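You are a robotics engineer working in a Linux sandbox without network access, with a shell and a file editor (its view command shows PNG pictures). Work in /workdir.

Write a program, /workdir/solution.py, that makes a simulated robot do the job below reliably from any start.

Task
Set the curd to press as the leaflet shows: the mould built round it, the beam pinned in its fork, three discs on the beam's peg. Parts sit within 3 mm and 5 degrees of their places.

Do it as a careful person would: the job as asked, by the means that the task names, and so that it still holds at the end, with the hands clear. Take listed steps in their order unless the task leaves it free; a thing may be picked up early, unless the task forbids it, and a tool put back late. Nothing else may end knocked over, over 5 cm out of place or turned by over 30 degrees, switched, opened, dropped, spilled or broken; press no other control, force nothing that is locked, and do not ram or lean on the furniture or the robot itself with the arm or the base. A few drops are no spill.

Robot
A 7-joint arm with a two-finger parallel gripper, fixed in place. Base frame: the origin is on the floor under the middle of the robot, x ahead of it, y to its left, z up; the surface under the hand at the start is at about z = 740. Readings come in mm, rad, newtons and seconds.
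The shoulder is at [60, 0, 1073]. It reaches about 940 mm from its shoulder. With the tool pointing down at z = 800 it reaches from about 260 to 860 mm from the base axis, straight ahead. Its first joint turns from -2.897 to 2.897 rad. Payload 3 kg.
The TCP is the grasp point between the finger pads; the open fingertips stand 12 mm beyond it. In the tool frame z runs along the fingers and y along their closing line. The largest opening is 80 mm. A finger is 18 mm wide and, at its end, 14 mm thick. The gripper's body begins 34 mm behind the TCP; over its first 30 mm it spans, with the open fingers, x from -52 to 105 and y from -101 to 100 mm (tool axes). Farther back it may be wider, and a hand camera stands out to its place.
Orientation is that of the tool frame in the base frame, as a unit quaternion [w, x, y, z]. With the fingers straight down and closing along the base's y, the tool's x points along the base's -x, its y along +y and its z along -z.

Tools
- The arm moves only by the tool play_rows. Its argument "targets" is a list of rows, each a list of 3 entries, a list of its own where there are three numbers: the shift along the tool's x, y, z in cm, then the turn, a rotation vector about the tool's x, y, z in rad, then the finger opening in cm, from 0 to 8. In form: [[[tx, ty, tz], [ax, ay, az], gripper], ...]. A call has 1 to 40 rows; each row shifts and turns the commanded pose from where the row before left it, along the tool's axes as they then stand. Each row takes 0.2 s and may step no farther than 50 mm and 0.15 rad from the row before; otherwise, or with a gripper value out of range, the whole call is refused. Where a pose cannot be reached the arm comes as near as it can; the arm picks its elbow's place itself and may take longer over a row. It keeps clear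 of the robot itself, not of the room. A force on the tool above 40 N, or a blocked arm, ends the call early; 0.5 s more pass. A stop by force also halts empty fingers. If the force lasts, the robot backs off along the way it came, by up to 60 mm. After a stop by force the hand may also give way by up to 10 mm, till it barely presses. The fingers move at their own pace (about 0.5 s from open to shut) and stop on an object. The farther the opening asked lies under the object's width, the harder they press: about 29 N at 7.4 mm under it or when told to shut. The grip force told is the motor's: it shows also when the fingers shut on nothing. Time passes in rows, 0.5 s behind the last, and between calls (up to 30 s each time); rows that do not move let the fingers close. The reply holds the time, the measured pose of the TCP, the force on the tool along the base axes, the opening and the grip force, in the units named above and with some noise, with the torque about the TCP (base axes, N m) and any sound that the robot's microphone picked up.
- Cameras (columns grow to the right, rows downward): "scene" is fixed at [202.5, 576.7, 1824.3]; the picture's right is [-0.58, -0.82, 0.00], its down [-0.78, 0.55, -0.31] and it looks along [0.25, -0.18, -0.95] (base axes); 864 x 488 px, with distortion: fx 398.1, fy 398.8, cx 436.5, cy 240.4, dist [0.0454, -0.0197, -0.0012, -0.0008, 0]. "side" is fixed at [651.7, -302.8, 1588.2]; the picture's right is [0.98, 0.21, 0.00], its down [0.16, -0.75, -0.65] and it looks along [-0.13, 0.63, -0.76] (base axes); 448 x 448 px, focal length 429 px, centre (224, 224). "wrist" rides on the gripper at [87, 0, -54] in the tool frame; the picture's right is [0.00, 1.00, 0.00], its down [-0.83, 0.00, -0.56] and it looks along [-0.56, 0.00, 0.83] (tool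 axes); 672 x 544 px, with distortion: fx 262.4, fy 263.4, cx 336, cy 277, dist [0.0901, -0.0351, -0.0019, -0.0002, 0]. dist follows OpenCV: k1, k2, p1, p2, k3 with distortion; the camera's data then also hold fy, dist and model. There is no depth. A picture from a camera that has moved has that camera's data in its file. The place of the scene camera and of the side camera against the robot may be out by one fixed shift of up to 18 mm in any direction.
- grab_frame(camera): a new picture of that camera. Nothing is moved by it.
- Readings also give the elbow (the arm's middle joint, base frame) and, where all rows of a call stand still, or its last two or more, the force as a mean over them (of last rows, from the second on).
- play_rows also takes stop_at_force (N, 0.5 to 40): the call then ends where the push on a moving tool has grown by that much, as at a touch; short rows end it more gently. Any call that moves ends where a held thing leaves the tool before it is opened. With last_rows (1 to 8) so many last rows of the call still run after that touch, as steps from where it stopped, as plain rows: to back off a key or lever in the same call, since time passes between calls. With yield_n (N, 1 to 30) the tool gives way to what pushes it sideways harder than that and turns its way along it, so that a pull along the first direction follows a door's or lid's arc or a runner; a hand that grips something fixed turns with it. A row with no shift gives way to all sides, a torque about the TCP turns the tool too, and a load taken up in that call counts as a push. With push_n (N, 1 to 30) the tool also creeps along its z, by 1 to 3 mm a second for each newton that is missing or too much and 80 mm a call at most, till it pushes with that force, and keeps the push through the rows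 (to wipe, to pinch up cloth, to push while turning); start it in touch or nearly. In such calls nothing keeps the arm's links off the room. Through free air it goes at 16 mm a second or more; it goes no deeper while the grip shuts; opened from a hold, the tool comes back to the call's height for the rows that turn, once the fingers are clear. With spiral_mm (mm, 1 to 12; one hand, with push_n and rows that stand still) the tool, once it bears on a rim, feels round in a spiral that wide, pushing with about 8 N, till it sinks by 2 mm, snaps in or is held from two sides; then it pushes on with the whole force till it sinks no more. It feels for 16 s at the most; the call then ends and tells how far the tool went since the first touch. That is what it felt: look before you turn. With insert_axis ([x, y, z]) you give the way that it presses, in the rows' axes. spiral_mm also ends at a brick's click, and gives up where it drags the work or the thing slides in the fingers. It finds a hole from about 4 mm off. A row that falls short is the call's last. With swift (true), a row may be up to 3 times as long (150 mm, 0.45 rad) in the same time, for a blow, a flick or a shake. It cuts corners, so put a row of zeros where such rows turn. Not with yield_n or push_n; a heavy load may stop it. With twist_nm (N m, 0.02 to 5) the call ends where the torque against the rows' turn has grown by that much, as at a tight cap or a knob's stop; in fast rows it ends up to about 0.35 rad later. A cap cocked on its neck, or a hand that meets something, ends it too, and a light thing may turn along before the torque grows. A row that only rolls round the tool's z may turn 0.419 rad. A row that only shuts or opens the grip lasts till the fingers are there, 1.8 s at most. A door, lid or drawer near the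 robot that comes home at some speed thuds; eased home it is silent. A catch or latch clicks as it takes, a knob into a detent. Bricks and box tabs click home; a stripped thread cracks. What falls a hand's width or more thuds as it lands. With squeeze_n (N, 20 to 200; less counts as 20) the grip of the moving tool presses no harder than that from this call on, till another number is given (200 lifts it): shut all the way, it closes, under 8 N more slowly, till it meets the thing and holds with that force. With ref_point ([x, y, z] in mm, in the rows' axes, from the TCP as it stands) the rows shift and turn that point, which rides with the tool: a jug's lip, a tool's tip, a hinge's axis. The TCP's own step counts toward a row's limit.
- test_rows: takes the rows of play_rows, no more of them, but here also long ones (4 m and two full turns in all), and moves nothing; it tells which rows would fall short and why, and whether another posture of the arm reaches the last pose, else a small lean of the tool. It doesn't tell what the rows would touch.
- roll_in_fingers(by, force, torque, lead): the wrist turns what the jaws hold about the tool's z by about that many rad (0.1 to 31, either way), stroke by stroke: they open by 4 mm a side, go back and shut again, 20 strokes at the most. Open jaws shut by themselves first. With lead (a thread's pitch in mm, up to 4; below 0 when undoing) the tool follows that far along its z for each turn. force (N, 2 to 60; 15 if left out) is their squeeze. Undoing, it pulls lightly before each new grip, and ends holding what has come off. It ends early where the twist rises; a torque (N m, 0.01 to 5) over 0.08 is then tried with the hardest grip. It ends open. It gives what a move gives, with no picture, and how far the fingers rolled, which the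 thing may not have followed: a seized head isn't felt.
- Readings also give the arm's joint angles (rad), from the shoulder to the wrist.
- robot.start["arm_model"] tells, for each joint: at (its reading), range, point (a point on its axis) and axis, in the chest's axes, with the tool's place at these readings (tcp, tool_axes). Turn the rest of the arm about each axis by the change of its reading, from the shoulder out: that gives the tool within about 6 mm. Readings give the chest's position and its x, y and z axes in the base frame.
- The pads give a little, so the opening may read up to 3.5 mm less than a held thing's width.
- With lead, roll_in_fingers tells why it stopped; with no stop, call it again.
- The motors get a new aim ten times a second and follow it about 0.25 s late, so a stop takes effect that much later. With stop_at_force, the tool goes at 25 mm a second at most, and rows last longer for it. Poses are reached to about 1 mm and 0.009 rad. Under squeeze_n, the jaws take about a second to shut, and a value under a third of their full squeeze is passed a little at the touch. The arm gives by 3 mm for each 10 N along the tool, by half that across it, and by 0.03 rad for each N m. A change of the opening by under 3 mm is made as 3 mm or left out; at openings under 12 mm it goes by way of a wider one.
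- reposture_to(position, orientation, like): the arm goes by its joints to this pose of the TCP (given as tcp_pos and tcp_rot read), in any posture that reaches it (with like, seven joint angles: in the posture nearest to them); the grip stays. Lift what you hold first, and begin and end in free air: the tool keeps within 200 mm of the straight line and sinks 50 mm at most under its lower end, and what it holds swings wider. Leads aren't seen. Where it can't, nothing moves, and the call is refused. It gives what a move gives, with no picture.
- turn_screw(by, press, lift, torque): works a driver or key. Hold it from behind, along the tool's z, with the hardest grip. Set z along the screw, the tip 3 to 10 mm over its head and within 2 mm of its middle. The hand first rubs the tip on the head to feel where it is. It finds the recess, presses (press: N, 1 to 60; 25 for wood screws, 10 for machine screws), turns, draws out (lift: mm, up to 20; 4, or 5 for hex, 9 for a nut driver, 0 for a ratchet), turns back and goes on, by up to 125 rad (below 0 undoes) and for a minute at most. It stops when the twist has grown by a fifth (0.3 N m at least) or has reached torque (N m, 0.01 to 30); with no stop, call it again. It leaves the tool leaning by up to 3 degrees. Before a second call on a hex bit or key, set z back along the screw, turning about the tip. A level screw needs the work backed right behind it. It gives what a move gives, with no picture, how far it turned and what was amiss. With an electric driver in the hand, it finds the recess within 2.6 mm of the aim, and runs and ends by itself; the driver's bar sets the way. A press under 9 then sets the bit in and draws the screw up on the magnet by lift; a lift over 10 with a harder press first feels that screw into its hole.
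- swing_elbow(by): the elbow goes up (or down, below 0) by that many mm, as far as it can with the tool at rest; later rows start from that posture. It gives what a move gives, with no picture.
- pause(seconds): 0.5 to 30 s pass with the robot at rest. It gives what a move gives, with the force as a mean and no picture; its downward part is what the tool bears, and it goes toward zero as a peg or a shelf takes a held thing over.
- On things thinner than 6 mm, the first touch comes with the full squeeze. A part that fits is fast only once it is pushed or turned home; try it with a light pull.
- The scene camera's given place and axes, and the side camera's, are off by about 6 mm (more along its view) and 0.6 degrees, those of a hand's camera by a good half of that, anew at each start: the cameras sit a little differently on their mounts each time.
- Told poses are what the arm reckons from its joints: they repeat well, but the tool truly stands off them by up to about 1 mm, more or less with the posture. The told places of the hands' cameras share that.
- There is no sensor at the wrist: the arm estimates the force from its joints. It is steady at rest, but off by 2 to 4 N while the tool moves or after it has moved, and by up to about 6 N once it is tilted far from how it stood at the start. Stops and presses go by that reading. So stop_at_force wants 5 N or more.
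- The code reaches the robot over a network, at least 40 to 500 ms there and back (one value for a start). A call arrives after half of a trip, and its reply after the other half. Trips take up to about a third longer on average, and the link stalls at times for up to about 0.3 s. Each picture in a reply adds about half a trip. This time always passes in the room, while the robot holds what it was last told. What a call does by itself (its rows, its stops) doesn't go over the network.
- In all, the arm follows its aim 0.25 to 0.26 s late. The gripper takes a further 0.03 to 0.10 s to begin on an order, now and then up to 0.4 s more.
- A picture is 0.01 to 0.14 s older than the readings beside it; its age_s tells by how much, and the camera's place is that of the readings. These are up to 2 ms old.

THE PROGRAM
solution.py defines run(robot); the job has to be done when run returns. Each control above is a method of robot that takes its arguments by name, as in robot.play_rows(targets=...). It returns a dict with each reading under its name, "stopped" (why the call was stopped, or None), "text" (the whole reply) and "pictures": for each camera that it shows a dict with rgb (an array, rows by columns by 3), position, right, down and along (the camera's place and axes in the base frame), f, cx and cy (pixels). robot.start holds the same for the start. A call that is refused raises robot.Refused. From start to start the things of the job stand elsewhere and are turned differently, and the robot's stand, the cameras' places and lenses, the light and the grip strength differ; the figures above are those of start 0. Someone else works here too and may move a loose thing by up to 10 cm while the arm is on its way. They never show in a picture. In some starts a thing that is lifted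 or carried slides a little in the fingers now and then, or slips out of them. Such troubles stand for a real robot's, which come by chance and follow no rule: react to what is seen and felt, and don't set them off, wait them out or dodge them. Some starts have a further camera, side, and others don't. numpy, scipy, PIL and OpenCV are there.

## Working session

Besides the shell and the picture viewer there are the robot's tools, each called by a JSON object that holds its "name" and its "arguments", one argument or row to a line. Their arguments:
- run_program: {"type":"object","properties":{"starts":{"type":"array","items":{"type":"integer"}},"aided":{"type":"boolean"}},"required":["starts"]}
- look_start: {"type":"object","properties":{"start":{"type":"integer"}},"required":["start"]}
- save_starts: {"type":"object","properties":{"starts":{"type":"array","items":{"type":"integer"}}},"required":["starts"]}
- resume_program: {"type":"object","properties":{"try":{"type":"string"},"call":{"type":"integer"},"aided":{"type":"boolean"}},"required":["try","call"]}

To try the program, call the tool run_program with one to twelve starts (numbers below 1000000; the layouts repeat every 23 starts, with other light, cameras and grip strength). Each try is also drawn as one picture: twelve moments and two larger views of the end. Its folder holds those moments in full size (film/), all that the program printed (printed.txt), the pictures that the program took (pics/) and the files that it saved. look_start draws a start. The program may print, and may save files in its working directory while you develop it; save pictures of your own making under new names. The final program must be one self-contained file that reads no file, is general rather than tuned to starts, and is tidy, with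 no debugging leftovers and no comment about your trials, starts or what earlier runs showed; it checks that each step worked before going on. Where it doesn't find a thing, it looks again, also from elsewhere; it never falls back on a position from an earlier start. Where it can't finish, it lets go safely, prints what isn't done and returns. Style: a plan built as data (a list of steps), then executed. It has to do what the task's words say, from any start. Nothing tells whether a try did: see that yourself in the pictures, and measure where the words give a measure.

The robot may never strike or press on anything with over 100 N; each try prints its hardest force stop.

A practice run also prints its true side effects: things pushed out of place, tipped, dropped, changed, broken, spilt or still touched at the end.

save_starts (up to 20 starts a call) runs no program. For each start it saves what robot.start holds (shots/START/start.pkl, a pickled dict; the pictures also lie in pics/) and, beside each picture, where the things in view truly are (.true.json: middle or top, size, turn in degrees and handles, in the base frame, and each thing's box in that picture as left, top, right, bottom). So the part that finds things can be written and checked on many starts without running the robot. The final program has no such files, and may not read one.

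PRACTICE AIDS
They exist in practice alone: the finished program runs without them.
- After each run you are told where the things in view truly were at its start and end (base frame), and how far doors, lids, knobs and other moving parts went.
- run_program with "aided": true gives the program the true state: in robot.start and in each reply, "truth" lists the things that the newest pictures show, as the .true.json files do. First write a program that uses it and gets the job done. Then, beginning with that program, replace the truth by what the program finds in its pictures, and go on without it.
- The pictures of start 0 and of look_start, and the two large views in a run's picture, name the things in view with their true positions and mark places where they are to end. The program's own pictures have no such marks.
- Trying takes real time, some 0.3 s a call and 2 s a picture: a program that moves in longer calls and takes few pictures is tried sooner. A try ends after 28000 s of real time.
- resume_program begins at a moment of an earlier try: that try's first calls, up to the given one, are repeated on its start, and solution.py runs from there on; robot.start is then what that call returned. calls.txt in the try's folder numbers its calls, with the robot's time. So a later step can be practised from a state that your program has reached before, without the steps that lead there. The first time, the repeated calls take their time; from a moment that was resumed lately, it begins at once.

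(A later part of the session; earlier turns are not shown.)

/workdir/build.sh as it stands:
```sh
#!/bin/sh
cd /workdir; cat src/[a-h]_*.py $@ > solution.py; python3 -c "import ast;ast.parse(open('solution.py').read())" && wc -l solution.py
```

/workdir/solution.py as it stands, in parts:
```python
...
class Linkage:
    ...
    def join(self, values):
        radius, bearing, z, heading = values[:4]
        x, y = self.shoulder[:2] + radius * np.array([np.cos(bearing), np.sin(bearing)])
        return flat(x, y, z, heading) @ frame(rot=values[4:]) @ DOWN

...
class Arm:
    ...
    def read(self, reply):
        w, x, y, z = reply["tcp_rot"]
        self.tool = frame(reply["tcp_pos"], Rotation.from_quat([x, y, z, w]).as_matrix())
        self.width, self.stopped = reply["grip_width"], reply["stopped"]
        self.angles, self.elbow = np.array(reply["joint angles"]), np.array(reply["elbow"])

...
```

```bash
cd /workdir; sed -n 281,540p src/h_job.py; ./build.sh; python3 - <<'E'
import difflib
a=open('/workdir/runs/030_start92/solution.py').read().splitlines()
b=open('/workdir/solution.py').read().splitlines()
d=list(difflib.unified_diff(a,b,lineterm='',n=1))
print('\n'.join(d[:110]))
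E
```

```text
        if on_top:
            arm.feel(raised(start, -10), 0, force=5.0)
            start = raised(arm.tool, -3.5)
            arm.play([start] * 2)
        arm.play(straight(start, shifted(start, shift), 4), stop_at_force=14 if on_top else 8)
        body.pose = shifted(body.pose, (arm.tool - start)[:3, 3] * (1, 1, 0))
        self.rise()
        self.find_again(body)

    def find_again(self, body):
        self.part = None
        self.room.lose(body)
        self.room.find_lost()

    def check_hand(self, view, plain=PLAIN):
        """See how the part sits between the fingers; tells whether that is plain, or as plain as it gets."""
        room, body, (before, clarity) = self.room, self.room.held, self.glance
        score, pose = seat_in_hand(body.kind, body.pose, view, [near_fits], plain)
        if score < plain and before:
            score, pose = seat_in_hand(body.kind, body.pose, Still([before, view]), [near_fits, far_fits], plain)
        body.pose, room.in_hand, self.glance = pose, inv(view.tool) @ pose, (view, score)
        return score > min(plain, clarity - 0.1)

    def carry(self, target):
        """Take the held part to above a tool pose, with a look at it before and after the way across."""
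        room, arm = self.room, self.arm
        for end in (lambda: arm.aim, target):
            room.travel(self.planner.clear_above(end(), *room.setting()))
            for _ in range(3):
                if self.check_hand(room.look()):
                    break
                arm.move(raised(arm.aim, 20), within=3.0)

    def set_down(self, step, entry, goal):
        """Bring the held part before its place, line it up by sight, and feel it in."""
        room, arm, seat, taken = self.room, self.arm, inv(entry) @ goal, self.room.in_hand
        sides = np.where((seat @ inv(room.in_hand))[:2, 3] >= 0, 1, -1)

        def tool_at(leg, height, aside):
            dip = sides * leg.dip
            motion = frame((*(sides * leg.shift + aside), height), (-dip[1], dip[0], 0))
            return inv(room.skew) @ entry @ motion @ seat @ inv(room.in_hand)

        def position():
            return (inv(entry) @ room.skew @ arm.tool @ room.in_hand @ inv(seat))[:3, 3]

        def go_in():
            aside = np.zeros(2)
            for leg in step.legs:
                near = 1.8 - min(leg.height, 0)
                aside = aside - leg.truing * step.drift(room.bodies) @ entry[:3, :2]
                spots, centre, depth = [], aside, np.inf
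                while not arm.feel(tool_at(leg, leg.height, aside), 0.5 if leg.snug else near, force=leg.force):
                    if leg.snug:
                        aside = np.where(leg.shift, position()[:2] - sides * leg.shift, aside)
                        break
                    if position()[2] < depth - 2.5:
                        spots, centre, depth = leg.spots(), aside, position()[2]
                    if not spots:
                        return leg is step.legs[-1] and position()[2] < min(10, step.rim - 4)
                    aside, above = centre + spots.pop(0), position()[2] + 2.5
                    arm.follow([shifted(arm.aim, 2.5 * entry[:3, 2]), tool_at(leg, above, aside)])
            return True

        def before_place(height):
            moved = np.linalg.norm(offset(room.in_hand, taken) * (1, 1, 1, 60, 60, 60)) > 4
            tool = goal @ inv(room.in_hand)
            if moved and np.isinf(self.planner.cost(tool, arm.width + PLAY, room.others(room.held))):
                raise Trouble(f"the {room.held.kind.name} has slid too far in the fingers")
            return tool_at(step.legs[0], step.rim + height, (0, 0))

        room.skew = np.eye(4)
        self.carry(lambda: raised(before_place(10), 20))
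        for enough in (PLAIN, np.inf, np.inf):
            for height in (10, 25, 8, 25, 8):
                arm.move(before_place(height), pace=10)
                view = room.look()
                plain = self.check_hand(view if step is PARK else room.anchor(view, step.base), enough)
                if plain and distance(arm.tool, before_place(height)) < 1.5:
                    break
            arm.move(before_place(4), within=0.6)
            if go_in():
                return
            arm.move(shifted(arm.aim, (step.rim + 25 - position()[2]) * entry[:3, 2]), pace=3, within=3.0)
            self.glance = (room.look(), 1.0)
        raise Trouble(f"the {room.held.kind.name} does not go in")

    def let_go(self):
        room, arm, body = self.room, self.arm, self.room.held
        body.pose, room.held, self.part = room.skew @ arm.tool @ room.in_hand, None, body
        arm.grip(arm.width + 2 * PLAY + 1)
        self.rise()
        self.part = None

    def rise(self):
        """Take the empty hand up until it has room to open, and open it."""
        arm, setting = self.arm, (80, self.room.bodies)
        top = self.planner.clear_above(raised(arm.aim, 30), *setting)
        if self.planner.free(top, *setting) or not self.planner.free(arm.aim, *setting):
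            arm.follow(straight(arm.aim, top, 7))
        arm.grip(80)

    def park(self, goal):
        self.set_down(PARK, flat(*goal[:2, 3], TABLE_Z), goal)
        self.room.held.parked = True
        self.let_go()

    def put_aside(self, body, limit=np.inf):
        """Bring a part to where it is easier to take; tells whether there was a way within the limit."""
        move = self.detour(body, limit)
        if move.grip:
            self.take(body, move)
            self.park(move.goal)
        elif np.isinf(limit) and not (body.kind in ROLLING and self.fetch(body)):
            self.slide(body)
        return bool(move.grip) or np.isinf(limit)

    # ---- checking

    def judge(self, body, views):
        """Fit a part near its goal: whether it is to be seen there at all, and its pose."""
        others = self.room.others(body)
        if body.built:
            share, count = support(body.shape, body.pose, views, others, 2.0)
            if count < 100 or share > 0.75:
                return True, body.pose
        starts = beside(body.goal, 3)[:5] + [body.pose] + [body.goal @ tip for tip in TIPS]
        score, pose = best_fit(body.kind, starts, views, others, IN_PLACE)
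        if body.built and overlap(body.kind, pose, others) > 0.2:
            score, pose = evidence(body.kind, body.pose, views, others), body.pose
        return score > (0.2 if body.built else 0.5), pose

    def inspect(self, step, body):
        """See that a part has come to sit in its place, and that what was built before still does."""
        room, middle = self.room, apply(body.goal, BEAM_HOLE if body.kind is BEAM else body.shape.centre)
        doubtful = dict.fromkeys([part for part in room.bodies[1:] if part.built] + [body])
        base = PRESS if step.base is BEAM else step.base
        views = [room.anchor(room.look(), base)]
        for turns in ((1.5, 0), (-1.3, 2.9)):
            views += [room.anchor(view, base) for view in room.look_at(middle, turns, 190, (0.7, 0.45, 0.9, 0.2))]
            room.follow_lever(views)
            for part in list(doubtful):
                seen, pose = doubtful[part] = self.judge(part, views)
                if seen and part.built and sits(part, pose, part.built.tolerance + 1, 0.08):
                    del doubtful[part]
                elif seen and part is body and sits(part, pose, step.tolerance, 0.06):
                    del doubtful[part]
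                    body.pose = nudged(body.goal, offset(pose, body.goal) * step.play)
                    body.built, room.bodies = step, room.others(body) + [body]
            if not doubtful:
                return
        for part, (seen, pose) in doubtful.items():
            part.built, part.pose = None, pose
            if not seen:
                room.lose(part)
        room.find_lost()

    # ---- going through the plan

    def attempt(self, step):
        """Take a step, or do what has to come before it."""
        room, goal = self.room, step.place(self.room.bodies)
        body, move = self.direct(step, room.bodies)
        loose = [part for part in room.bodies if part.kind in GRIPS and part.built not in PLAN[:PLAN.index(step)]]
        over = [part for part in without(loose, body) if lies_over(part, body.shape, goal) or lies_over(part, *body)]
        if over:
            later = [part for part in loose if part.built]
            over += [part for part in loose if any(lies_over(part, *lower) for lower in over)]
            self.put_aside(later[-1] if later else max(over, key=lambda part: part.middle[2]))
            return
        awkward = not move.grip or move.cost > AWKWARD + 2 and not body.parked
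        if awkward and self.put_aside(body, move.cost - 2):
            return
        self.take(body, move)
        self.set_down(step, goal @ step.axes, move.goal)
        self.let_go()
        body.goal = shifted(move.goal, -step.drift(room.bodies))
        self.inspect(step, body)

    def advance(self, steps):
        """Work on the first of the steps that is not done; tells whether all are."""
        for step in self.undone(steps)[:1]:
            self.attempt(step)
        return not self.undone(steps)

    def make_way(self):
        """Move aside the parts that would be hard to get at later; tells whether none is left to move."""
        hard = [(body, cost) for body, cost in self.in_the_way() if not body.holder]
        stuck = [body for body, cost in hard if not self.put_aside(body, min(cost - 1.5, 50)) and np.isinf(cost)]
        for body in stuck:
            self.put_aside(body)
        return all(np.isfinite(cost) for _, cost in hard)

    def put_down(self):
        """Set the held part on the table: upright if the hand can do that, else turned as it is, else back."""
        room, body = self.room, self.room.held
        self.draw_out()
        grip, as_it_is = Grip(inv(room.in_hand), self.arm.width, 0), frame(rot=(self.arm.tool @ room.in_hand)[:3, :3])
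        lies = (*LIES[body.kind], raised(as_it_is, -lowest(body.shape, as_it_is)))
        for drop, lie in product((0, 8, 20), lies):
            goals = [raised(goal, drop) for goal in self.parking(body, lie)]
            cost, goal = self.planner.put(body.kind, grip, goals, room.others(body))
            if np.isfinite(cost):
                return self.park(goal)
        self.park(self.origin)

    def free_hand(self):
        """Put down what is still held, and take the hand clear."""
        room, arm = self.room, self.arm
        if room.held and arm.width > arm.held_width - 3.5:
            return self.put_down()
        if room.held:
            self.part, room.held.pose, room.held = room.held, arm.tool @ room.in_hand, None
        arm.grip(arm.opening or (arm.width > 3) * (arm.width + 2 * PLAY))
        self.rise()

    def recover(self):
        """After trouble: free the hand, find again what may have been moved, and see that the press is unharmed."""
        room = self.room
        self.free_hand()
        if self.part:
            holder = self.part.holder
            moved = holder and evidence(holder.kind, holder.pose, [room.look()], room.others(holder)) < 0.3
            self.find_again(holder if moved else self.part)
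        else:
            room.find_lost()
        for body in [body for body in room.bodies[1:] if body.built][-1:]:
            self.inspect(body.built, body)

    def insist(self, action, *args):
        """Repeat an action until it says that it is done, recovering from troubles; else tells what is wrong."""
        reason, troubled = "it does not come to sit right", False
        for _ in range(TRIES):
            try:
                if troubled:
                    self.recover()
                troubled = False
                if action(*args):
                    return None
            except (Trouble, self.room.robot.Refused) as trouble:
                reason, troubled = str(trouble), True
        with suppress(Trouble, self.room.robot.Refused):
            self.free_hand()
        return reason


def run(robot):
    job = Job(robot)
    reason = job.insist(job.room.survey)
    if not reason:
        job.insist(job.make_way)
    for count in range(len(PLAN)):
        reason = reason or job.insist(job.advance, PLAN[:count + 1])
    if reason:
        print(f"Stopped: {reason}. Not done: " + "; ".join(step.text for step in job.undone(PLAN)) + ".")
    else:
        print("The curd is set to press.")
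2181 solution.py
--- 
+++ 
@@ -330,3 +330,3 @@
 
-# How each part can come to rest. From each of these ways, one turn in the hand leads to the one before it.
+# How each part can come to rest. From each of these ways, one turn in the hand leads to an earlier one.
 UPRIGHT = np.eye(4)
@@ -334,3 +334,3 @@
     BEAKER: [UPRIGHT, *lying(BEAKER, (0, 84.5, 0), (0, 180, 0))],
-    DRAIN: [UPRIGHT],
+    DRAIN: [UPRIGHT, *lying(DRAIN, (-90, 0, 0), (180, 0, 0))],
     SHORT: [UPRIGHT, *lying(SHORT, (0, 90, 0), (90, 0, 0))],
@@ -340,3 +340,3 @@
     PEG: [UPRIGHT, *lying(PEG, (0, 90, 0), (0, 180, 0))],
-    BEAM: [UPRIGHT],
+    BEAM: [UPRIGHT, *lying(BEAM, (90, 0, 0), (-90, 0, 0))],
     PIN: lying(PIN, (-7.6, 0, 0), (90, 0, 0)),
@@ -1173,3 +1173,4 @@
             + pinches(6, Y, [(x, -52, 13.8, 0.6 + abs(x) / 60) for x in (26, -26, 55, -55)])
-            + pinches(26, X, [(0, -68, 8.5, 1.5)])),
+            + pinches(26, X, [(0, -68, 8.5, 1.5)])
+            + pinches(26, X, [(0, -57.5, z, 3) for z in (6, 18)], Y, STEEP)),
     SHORT: (pinches(8, Y, [(x, 0, z, abs(abs(x) - 18) / 40 + (z - 41) / 20)
@@ -1192,4 +1193,7 @@
           + pinches(PEG_H, UP, [(8.5, 0, PEG_H / 2, 4)], X, STEEP[6:-6])),
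-    BEAM: pinches(16, Y, [(x, 0, z, abs(x + 85) / 90 + (z - 4) / 10) for x in range(-100, 100, 15)
-                          for z in (4, 10, 15)]),
+    BEAM: (pinches(16, Y, [(x, 0, z, abs(x + 85) / 90 + (z - 4) / 10) for x in range(-100, 100, 15)
+                           for z in (4, 10, 15)])
+           + [grip for side in (1, -1) for grip in
+              pinches(BEAM_H, UP, [(x, 5 * side, BEAM_H / 2, 2 + abs(x) / 60) for x in range(-90, 91, 30)], side * Y)
+              + pinches(10, X, [(BEAM_PEG_X, 6.5 * side, BEAM_H + 24, 4)], side * Y, STEEP)]),
     PIN: (pinches(18.8, X, [(0, -12.8, -7.5, 0), (0, -15, -7.5, 0.4)])
@@ -1825,6 +1829,7 @@
         kind, others, lie = body.kind, self.room.others(body), lie_of(body)
-        turned = self.parking(body, LIES[kind][int(lie > 1)])
-        move = self.planner.transfer(kind, body.pose, turned, others, limit=limit)
-        if move.grip or lie == 0:
-            return move
+        for earlier in LIES[kind][:max(lie, 1)]:
+            turned = self.parking(body, earlier)
+            move = self.planner.transfer(kind, body.pose, turned, others, limit=limit)
+            if move.grip or lie == 0:
+                return move
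         ready = (T for T in self.parking(body, LIES[kind][lie]) if self.planner.transfer(kind, T, turned, others).grip)
@@ -2176,142 +2181 @@
         print("The curd is set to press.")
-
-
-# ======================= dev only
-import pickle, os, sys, traceback, time
-np.set_printoptions(suppress=True, linewidth=200, precision=2)
-CFG = dict(resume=None, steps=None, max=1300)
-KINDS = {k.name: k for k in (PRESS, BEAKER, DRAIN, SHORT, LONG, CURD, LID, PEG, BEAM, PIN, DISC, RACK, REST, LEAFLET)}
-LOG = open('log.txt', 'w'); QS = []
-def log(*a): print(*a, file=LOG, flush=True)
-def p6(v): return '(%.1f %.1f %.1f | %.1f %.1f %.1f)' % (*v[:3], *np.degrees(v[3:]))
-def pT(T): return '[%.1f %.1f %.1f yaw %.1f tilt %.1f]' % (*T[:3, 3], np.degrees(yaw_of(T)), np.degrees(np.arccos(np.clip(abs(T[2, 2]), 0, 1))))
-class Proxy:
-    def __init__(s, r, start, n=0): s.r, s.start, s.n, s.Refused, s.last, s.pics = r, start, n, r.Refused, r.start, 0
-    seen, truth = [], []
-    def watch(s, rep):
-        T = s.truth = rep.get('truth') or []
-        for t in T['things'] if isinstance(T, dict) else T:
-            key = (t['name'], t['centre'], t['yaw'], t['tilt'])
-            if not any(k[0] == key[0] and np.abs(np.subtract(k[1], key[1])).max() < 1.5 for k in s.seen):
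-                s.seen.append(key)
-                if s.n > 50: log('    TRUTH', *key)
-    def __getattr__(s, name):
-        def call(**k):
-            try: rep = getattr(s.r, name)(**k)
-            except s.r.Refused as e:
-                s.n += 1; log('   #%d %s REFUSED %s' % (s.n, name, e)); raise
-            s.n += 1
-            if s.n > CFG['max']: raise KeyError('too many calls')
-            if 'tcp_pos' in rep: s.last = rep
-            o = {a: (np.round(b, 2).tolist() if a == 'insert_axis' else b) for a, b in k.items() if a != 'targets'}
-            if name == 'grab_frame': s.pics += 1; log('   #%d picture %d' % (s.n, s.pics)); s.watch(rep)
-            elif 'tcp_pos' in rep:
-                extra = {a: b for a, b in rep.items() if a not in ('t', 'tcp_pos', 'tcp_rot', 'force', 'moment', 'grip_width', 'grasp_force', 'joint angles', 'elbow', 'chest position', 'chest axes', 'pictures', 'text', 'truth', 'mean force', "joints allow a turn about the tool's z of") and b}
-                log('   #%d t%.0f %s %s %s -> %s F%s w%.1f g%.0f %s' % (s.n, rep.get('t', 0), name[:4], len(k.get('targets', [])), o or '', np.array(rep['tcp_pos']), np.array(rep['force']), rep['grip_width'], rep['grasp_force'], str(extra.get('stopped') or extra).replace('the commanded pose', 'cp').replace('the force on the tool', 'F').replace("changed by as much as was asked; cp now lies on the row's line, as far along as the tool got", '')[:330] if extra else ''))
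-                q = np.array(rep['joint angles']); QS.append((s.n, name, q, rep['tcp_pos'], rep['tcp_rot'], rep['elbow']))
-                if JOB:
-                    A = JOB[0].arm; w, x, y, z = rep['tcp_rot']; p = A.linkage.posture(frame(rep['tcp_pos'], Rotation.from_quat([x, y, z, w]).as_matrix()))
-                    if p is None or np.abs(p - q).max() > 0.3 or name != 'play_rows': log('   # Q', q, 'planned', p)
-            return rep
-        return call
-def trace(cls, name, after=None):
-    f = getattr(cls, name)
-    def g(self, *a, **k):
-        log(' >' + name, *[x.kind.name if isinstance(x, Body) else x.name if isinstance(x, Kind) else '' for x in a])
-        r = f(self, *a, **k)
-        if after: log(' <' + name, after(self, r, *a))
-        return r
-    setattr(cls, name, g)
-def enc(R, k, v):
-    if k == 'holder': return R.bodies.index(v) if v in R.bodies else None
-    if k == 'built' and v in PLAN: return ('step', PLAN.index(v))
-    return v
-def dump(job, name):
-    R = job.room; pickle.dump(QS, open('qs.pkl', 'wb'))
-    pickle.dump(dict(bodies=[(b.kind.name, {k: enc(R, k, v) for k, v in vars(b).items() if k not in ('kind', 'shape')}) for b in R.bodies], rim=R.rim, biases=R.biases, mount=R.mount, table=R.table, n=R.robot.n,
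-                     start={k: v for k, v in R.robot.start.items() if k != 'truth'}), open(name, 'wb'))
-def load(robot, f):
-    d = pickle.load(open(f, 'rb'))
-    job = Job(Proxy(robot, d['start'], d['n'])); R = job.room
-    for n, v in d['bodies']:
-        b = Body(KINDS[n], v['pose']); vars(b).update(v); R.bodies.append(b)
-        if isinstance(b.built, tuple): b.built = PLAN[b.built[1]]
-    for b in R.bodies: b.holder = None if b.holder is None else R.bodies[b.holder]
```

```bash
cd /workdir; cat src/c_view.py | sed -n 1,274p
```

```text
# ---------------------------------------------------------------- pictures and model fits

CAMERA = frame((87, 0, -54), Rotation.from_matrix(
    [[0, -0.8267, -0.5627], [1, 0, 0], [0, -0.5627, 0.8267]]).as_matrix())
FINGER = Shape([(-9.5, 9.5, 0, 14.5, -8, 12), (-10.5, 10.5, 1, 20, -20, -8), (-11.5, 11.5, 1, 27, -35, -20)],
               spacing=4.0)
FINGER_MASK = Shape([(-10.7, 10.7, -1.5, 15.5, -10, 12.8), (-12, 12, 0, 22, -24, -6), (-13.5, 13.5, 0, 31, -40, -19)])
PALM = Shape([(-19, 19, -102, 102, -48, -34), (-24, 24, -102, 102, -70, -48), (-29, 29, -102, 102, -104, -70),
              (-40, 40, -90, 90, -150, -104), (-52, -19, -16.5, 16.5, -84, -45), (73, 110, -13, 13, -86, -48),
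              (29, 73, -7, 7, -104, -68)], spacing=7.0)
PALM_MASK = Shape([(-19, 19.5, -103, 103, -100, -33)])
HALF_TURN = flat(0, 0, 0, np.pi)
EDGE_FLOOR = 0.02

# Each colour as ranges of warmth (log red over blue), greenness and log brightness, relative to the table's.
ANY = (-9, 9)
COLOURS = {
    "table": ((-0.2, 0.16), (-0.06, 0.06), ANY),
    "blue": ((-9, -0.22), ANY, ANY),
    "wood": ((0.48, 9), (-0.15, 0.115), ANY),
    "pine": ((0.56, 9), (0.022, 0.115), ANY),
    "brown": ((0.42, 9), (-0.15, 0.02), (-9, 0.1)),
    "cloth": ((0.3, 0.62), (0.022, 0.1), (-0.75, 9)),
    "iron": ((0.15, 0.42), (-0.045, 0.03), (-9, -0.22)),
    "red": ((0.5, 9), (-9, -0.19), ANY),
    "paper": ((0.2, 0.55), (-0.04, 0.04), (-0.3, 9)),
}
COLOUR_BLUR = (0.08, 0.02, 0.15)


def hand_bodies(tool, width, palm=PALM, finger=FINGER):
    return [(palm, tool)] + [(finger, tool @ side @ flat(0, width / 2, 0)) for side in (np.eye(4), HALF_TURN)]


def table_colour(views):
    """Log colour of the table: the bluest large area of the pictures."""
    logs = np.log(np.vstack([view.rgb[::6, ::6].reshape(-1, 3) for view in views]) + 8)
    blueness = logs[:, 2] - logs[:, 0]
    return np.median(logs[np.abs(blueness - np.percentile(blueness, 90)) < 0.08], axis=0)


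def told_pose(picture):
    axes = np.array([picture[k] for k in ("right", "down", "along")], float).T
    return frame(picture["position"], Rotation.from_matrix(axes).as_matrix())


class View:
    """One picture with its camera. `mount` is the camera's true pose in the frame it is told to have,
    and `bias` is how far its told place is from where the arm's readings put it."""

    def __init__(self, picture, width=None, mount=None, table=None, bias=(0, 0, 0)):
        self.rgb = cv2.GaussianBlur(np.asarray(picture["rgb"], np.float32), (0, 0), 0.6)
        self.told = shifted(told_pose(picture), np.negative(bias))
        self.focal = np.array([picture["f"], picture.get("fy", picture["f"])], float)
        self.middle = np.array([picture["cx"], picture["cy"]], float) - 0.5
        self.dist = np.array(picture.get("dist", np.zeros(5)), float)
        self.size = np.array(self.rgb.shape[1::-1])
        self.width, self.tool = width, self.told @ inv(CAMERA)
        self.hand = [] if width is None else hand_bodies(self.tool, width, PALM_MASK, FINGER_MASK)
        self.table, self.maps = table, {}
        self.set_mount(np.eye(4) if mount is None else mount)

    def set_mount(self, mount):
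        self.pose = self.told @ mount
        self.eye = self.pose[:3, 3]

    def correct(self, skew):
        """Move the camera and the hand from where they were told to be to where they are."""
        self.pose, self.tool = skew @ self.pose, skew @ self.tool
        self.eye, self.hand = self.pose[:3, 3], [(shape, skew @ T) for shape, T in self.hand]

    def project(self, P):
        """Pixels of points; points behind or far beside the camera land far outside the picture."""
        local = (P - self.eye) @ self.pose[:3, :3]
        xy = local[..., :2] / np.maximum(local[..., 2:], 1e-3)
        x, y = xy[..., 0], xy[..., 1]
        r2 = np.minimum(x * x + y * y, 3.0)
        k1, k2, p1, p2, k3 = self.dist
        gain = 1 + r2 * (k1 + r2 * (k2 + r2 * k3))
        x, y = np.clip(x, -9, 9), np.clip(y, -9, 9)
        bent = np.stack([x * gain + 2 * p1 * x * y + p2 * (r2 + 2 * x * x),
                         y * gain + 2 * p2 * x * y + p1 * (r2 + 2 * y * y)], -1)
        return bent * self.focal + self.middle

    def rays(self, pixels):
        norm = (np.asarray(pixels, float).reshape(-1, 1, 2) - self.middle) / self.focal
        xy = cv2.undistortPoints(norm, np.eye(3), self.dist).reshape(-1, 2)
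        return np.c_[xy, np.ones(len(xy))] @ self.pose[:3, :3].T

    def inside(self, pixels, margin=4):
        return ((pixels > margin) & (pixels < self.size - 1 - margin)).all(-1)

    def sample(self, pixels, image=None):
        """Interpolated values at an array of pixels."""
        image = self.rgb if image is None else image
        count = pixels[..., 0].size
        grid = np.zeros((-(-max(count, 1) // 1024) * 1024, 2), np.float32)
        grid[:count] = pixels.reshape(-1, 2)
        values = cv2.remap(image, grid.reshape(-1, 1024, 2), None, cv2.INTER_LINEAR, borderMode=cv2.BORDER_REPLICATE)
        return values.reshape(len(grid), -1)[:count].reshape(pixels.shape[:-1] + image.shape[2:])

    def colour(self, name):
        """How well each pixel has the named colour, from 0 to 1."""
        if name not in self.maps:
            red, green, blue = cv2.split(np.log(cv2.GaussianBlur(self.rgb, (0, 0), 0.8) + 8) - np.float32(self.table))
            fit = np.ones_like(red)
            features = (red - blue, green - (red + blue) / 2, (red + green + blue) / 3)
            for value, (low, high), blur in zip(features, COLOURS[name], COLOUR_BLUR):
                fit *= np.clip(np.minimum(value - low, high - value) / blur + 0.5, 0, 1)
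            self.maps[name] = fit
        return self.maps[name]

    def cover(self, bodies):
        """For each pixel, the height at which it shows one of the bodies or the hand; 0 where it shows none."""
        grid = np.mgrid[1:self.size[0]:3, 1:self.size[1]:3].T
        rays, length = self.rays(grid), np.full(grid[..., 0].size, np.inf)
        for shape, T in list(bodies) + self.hand:
            length = np.minimum(length, shape.hit(apply(inv(T), self.eye), rays @ T[:3, :3], -1.5))
        heights = np.where(np.isfinite(length), self.eye[2] + np.minimum(length, 1e4) * rays[:, 2], 0)
        heights = np.float32(heights).reshape(grid.shape[:2])
        return cv2.resize(heights, tuple(self.size), interpolation=cv2.INTER_NEAREST)

    def sees(self, P, bodies):
        """Which points lie in the picture with none of the bodies, nor the hand, before them."""
        free = self.inside(self.project(P))
        for shape, T in list(bodies) + self.hand:
            ahead = np.flatnonzero(free)
            back = inv(T)
            free[ahead] = shape.hit(apply(back, self.eye), (P[ahead] - self.eye) @ T[:3, :3], 0.25) > 1
        return free

    def normals(self, P, tangents):
        """Pixels of edge points and the unit normals of the edges there."""
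        pixels = self.project(P)
        along = unit(self.project(P + 0.1 * tangents) - pixels)
        return pixels, np.stack([-along[..., 1], along[..., 0]], -1)

    def contrast(self, pixels, normals, line, reach):
        """Edge strength across each point at half-pixel steps, pooled with its neighbours on the line."""
        steps = np.arange(-2 * reach - 2, 2 * reach + 3) / 2
        across = pixels[:, None] + steps[:, None] * normals[:, None]
        along = (normals[:, ::-1] * (1, -1))[:, None]
        profile = sum(self.sample(across + k * along) for k in (-1.2, 0, 1.2)) / 3
        slope = profile[:, 2:] - profile[:, :-2]
        pooled, count = slope.copy(), np.ones(len(slope))
        joined = np.flatnonzero((line[1:] == line[:-1]) & (np.linalg.norm(np.diff(pixels, axis=0), axis=1) < 16))
        for a, b in ((joined, joined + 1), (joined + 1, joined)):
            pooled[a] += slope[b]
            count[a] += 1
        level = profile.mean((1, 2)) + 40
        return steps[1:-1], np.linalg.norm(pooled, axis=2) / (count * level)[:, None]

    def find_edges(self, pixels, normals, line, reach):
        """Offset (px) to the most likely picture edge along each normal, and a weight for it."""
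        steps, strength = self.contrast(pixels, normals, line, reach)
        left, mid, right = strength[:, :-2], strength[:, 1:-1], strength[:, 2:]
        trust = np.clip(mid / EDGE_FLOOR - 1, 0, None)
        trust = np.where((mid >= left) & (mid > right), trust / (trust + 2), 0)
        best = (trust * np.exp(-0.5 * (steps[1:-1] / (0.6 * reach)) ** 2)).argmax(1)
        a, b, c, trust = (values[np.arange(len(best)), best] for values in (left, mid, right, trust))
        return steps[1:-1][best] + np.clip(0.25 * (a - c) / np.minimum(a - 2 * b + c, -1e-9), -0.25, 0.25), trust

    def find_shift(self, pixels, normals, line, reach):
        """Offsets and weights for the one shift of all points that puts the most of them on picture edges."""
        steps, strength = self.contrast(pixels, normals, line, 1.5 * reach)
        offsets = (np.indices((2 * reach + 1,) * 2).reshape(2, -1).T - reach) @ normals.T
        trust = np.minimum(strength / (3 * EDGE_FLOOR), 1)[np.arange(len(line)), np.searchsorted(steps, offsets - 0.25)]
        return offsets[trust.sum(1).argmax()], trust[trust.sum(1).argmax()]


class Still(View):
    """The newest of some views with only the edges that stand still in all: those of the hand and of what it holds."""

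    def __init__(self, views):
        vars(self).update(vars(views[-1]), views=views)

    def contrast(self, *where):
        steps, strengths = zip(*(view.contrast(*where) for view in self.views))
        return steps[0], np.min(strengths, 0)


ON_TABLE = (20, 20, 0.3, 0.002, 0.002, 0.3)
EDGE_WEIGHT = 0.2  # Neighbouring edge points err together, so each counts for less.


def visible_edges(view, shape, pose, others):
    """The shape's edge points (in its own frame) that the view shows, with tangents, lines and weights."""
    P, tangents, line, convex = shape.edges(apply(inv(pose), view.eye))
    world = apply(pose, P)
    seen = view.sees(world, [(shape, pose), *others])
    across = 1 - (unit(world - view.eye) * (tangents @ pose[:3, :3].T)).sum(1) ** 2
    seen &= across > 0.06
    return P[seen], tangents[seen], line[seen], np.where(convex, 1.0, 0.25)[seen] * np.minimum(1.5 * across[seen], 1)


def edge_terms(view, pose, edges, reach):
    """Places of the edge points, their misfits (px), weights, and the misfits' change per mm of shift."""
    P, tangents, line, weight = edges
    P = apply(pose, P)
    pixels, normals = view.normals(P, tangents @ pose[:3, :3].T)
    misfit, trust = (view.find_shift if reach > 10 else view.find_edges)(pixels, normals, line, reach)
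    slope = ((view.project(P[:, None] + 0.05 * np.eye(3)) - pixels[:, None]) * normals[:, None]).sum(2) / 0.05
    return P, misfit, EDGE_WEIGHT * weight * trust / (1 + (misfit / (0.45 * reach)) ** 2) ** 2, slope


def refine(shape, start, views, others, spread=ON_TABLE, reaches=(6, 4, 3, 2, 2), axes=None, prior=None):
    """Fit a shape's edges to the pictures. `spread` is how far the pose may be from the prior, along `axes`."""
    turn = np.kron(np.eye(2), np.eye(3) if axes is None else axes[:3, :3])
    stiffness = turn @ np.diag(1 / np.square(spread)) @ turn.T
    pose, prior, edges = start, start if prior is None else prior, []
    for i, reach in enumerate(reaches):
        if i in (0, len(reaches) - 2):
            edges = [visible_edges(view, shape, pose, others) for view in views]
        H, g = stiffness.copy(), -stiffness @ offset(pose, prior)
        for view, seen in zip(views, edges):
            if len(seen[0]) > 3:
                P, misfit, weight, slope = edge_terms(view, pose, seen, reach)
                J = np.c_[slope, np.cross(P - pose[:3, 3], slope)]
                H += J.T @ (J * weight[:, None])
                g += J.T @ (weight * misfit)
        pose = nudged(pose, np.linalg.solve(H, g))
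    return pose


def support(shape, pose, views, others, slack=1.0, upright=1.0, longest=32):
    """The share of the shape's visible edges that the pictures confirm, and how many points were visible.
    An edge counts for `longest` points at most, and `upright` times as much where it runs up the picture."""
    found = total = count = 0.0
    for view in views:
        P, tangents, line, weight = visible_edges(view, shape, pose, others)
        if len(P) > 3:
            pixels, normals = view.normals(apply(pose, P), tangents @ pose[:3, :3].T)
            misfit, trust = view.find_edges(pixels, normals, line, int(slack) + 1)
            weight = weight * (upright + (1 - upright) * np.abs(normals[:, 1]))
            count += weight.sum()
            weight *= np.minimum(longest / np.bincount(line)[line], 1)
            found += (weight * np.minimum(2 * trust, 1) * (np.abs(misfit) < slack)).sum()
            total += weight.sum()
    return found / max(total, 1), count


def colour_share(kind, pose, views, others):
    """The share of a thing's visible surface that has its colour, and how many points were visible."""
    shares = []
    for view in views:
        eye, rays = apply(inv(pose), view.eye), kind.core - apply(inv(pose), view.eye)
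        surface = apply(pose, eye + rays * np.minimum(kind.patch.hit(eye, rays), 1)[:, None])
        surface = surface[view.sees(surface, [(kind.shape, pose), *others])]
        shares.extend(view.sample(view.project(surface), view.colour(kind.colour)))
    return (np.mean(shares) if shares else 0.0), len(shares)


def calibrate(shape, pose, views, others, mount):
    """Fit a fixed shape's pose together with the way the hand camera sits on its mount."""
    stiffness = np.diag(1 / np.square((20, 20, 0.15, 0.001, 0.001, 0.3, 3, 3, 3, 0.01, 0.01, 0.01)))
    prior = flat(*pose[:2, 3], TABLE_Z, yaw_of(pose))
    for reach in (20, 20, 14, 6, 5, 4, 3, 3, 2, 2, 2):
        H, g = stiffness.copy(), -stiffness @ np.r_[offset(pose, prior), offset(mount, np.eye(4))]
        for view in views:
            view.set_mount(mount)
            seen = visible_edges(view, shape, pose, others)
            if len(seen[0]) > 3:
                P, misfit, weight, slope = edge_terms(view, pose, seen, reach)
                local = slope @ view.pose[:3, :3]
                J = np.c_[slope, np.cross(P - pose[:3, 3], slope), -local, -np.cross(apply(inv(view.pose), P), local)]
                H += J.T @ (J * weight[:, None])
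                g += J.T @ (weight * misfit)
        step = np.linalg.solve(H, g)
        pose, mount = nudged(pose, step[:6]), mount @ frame(step[6:9], step[9:])
    for view in views:
        view.set_mount(mount)
    return pose, mount
```

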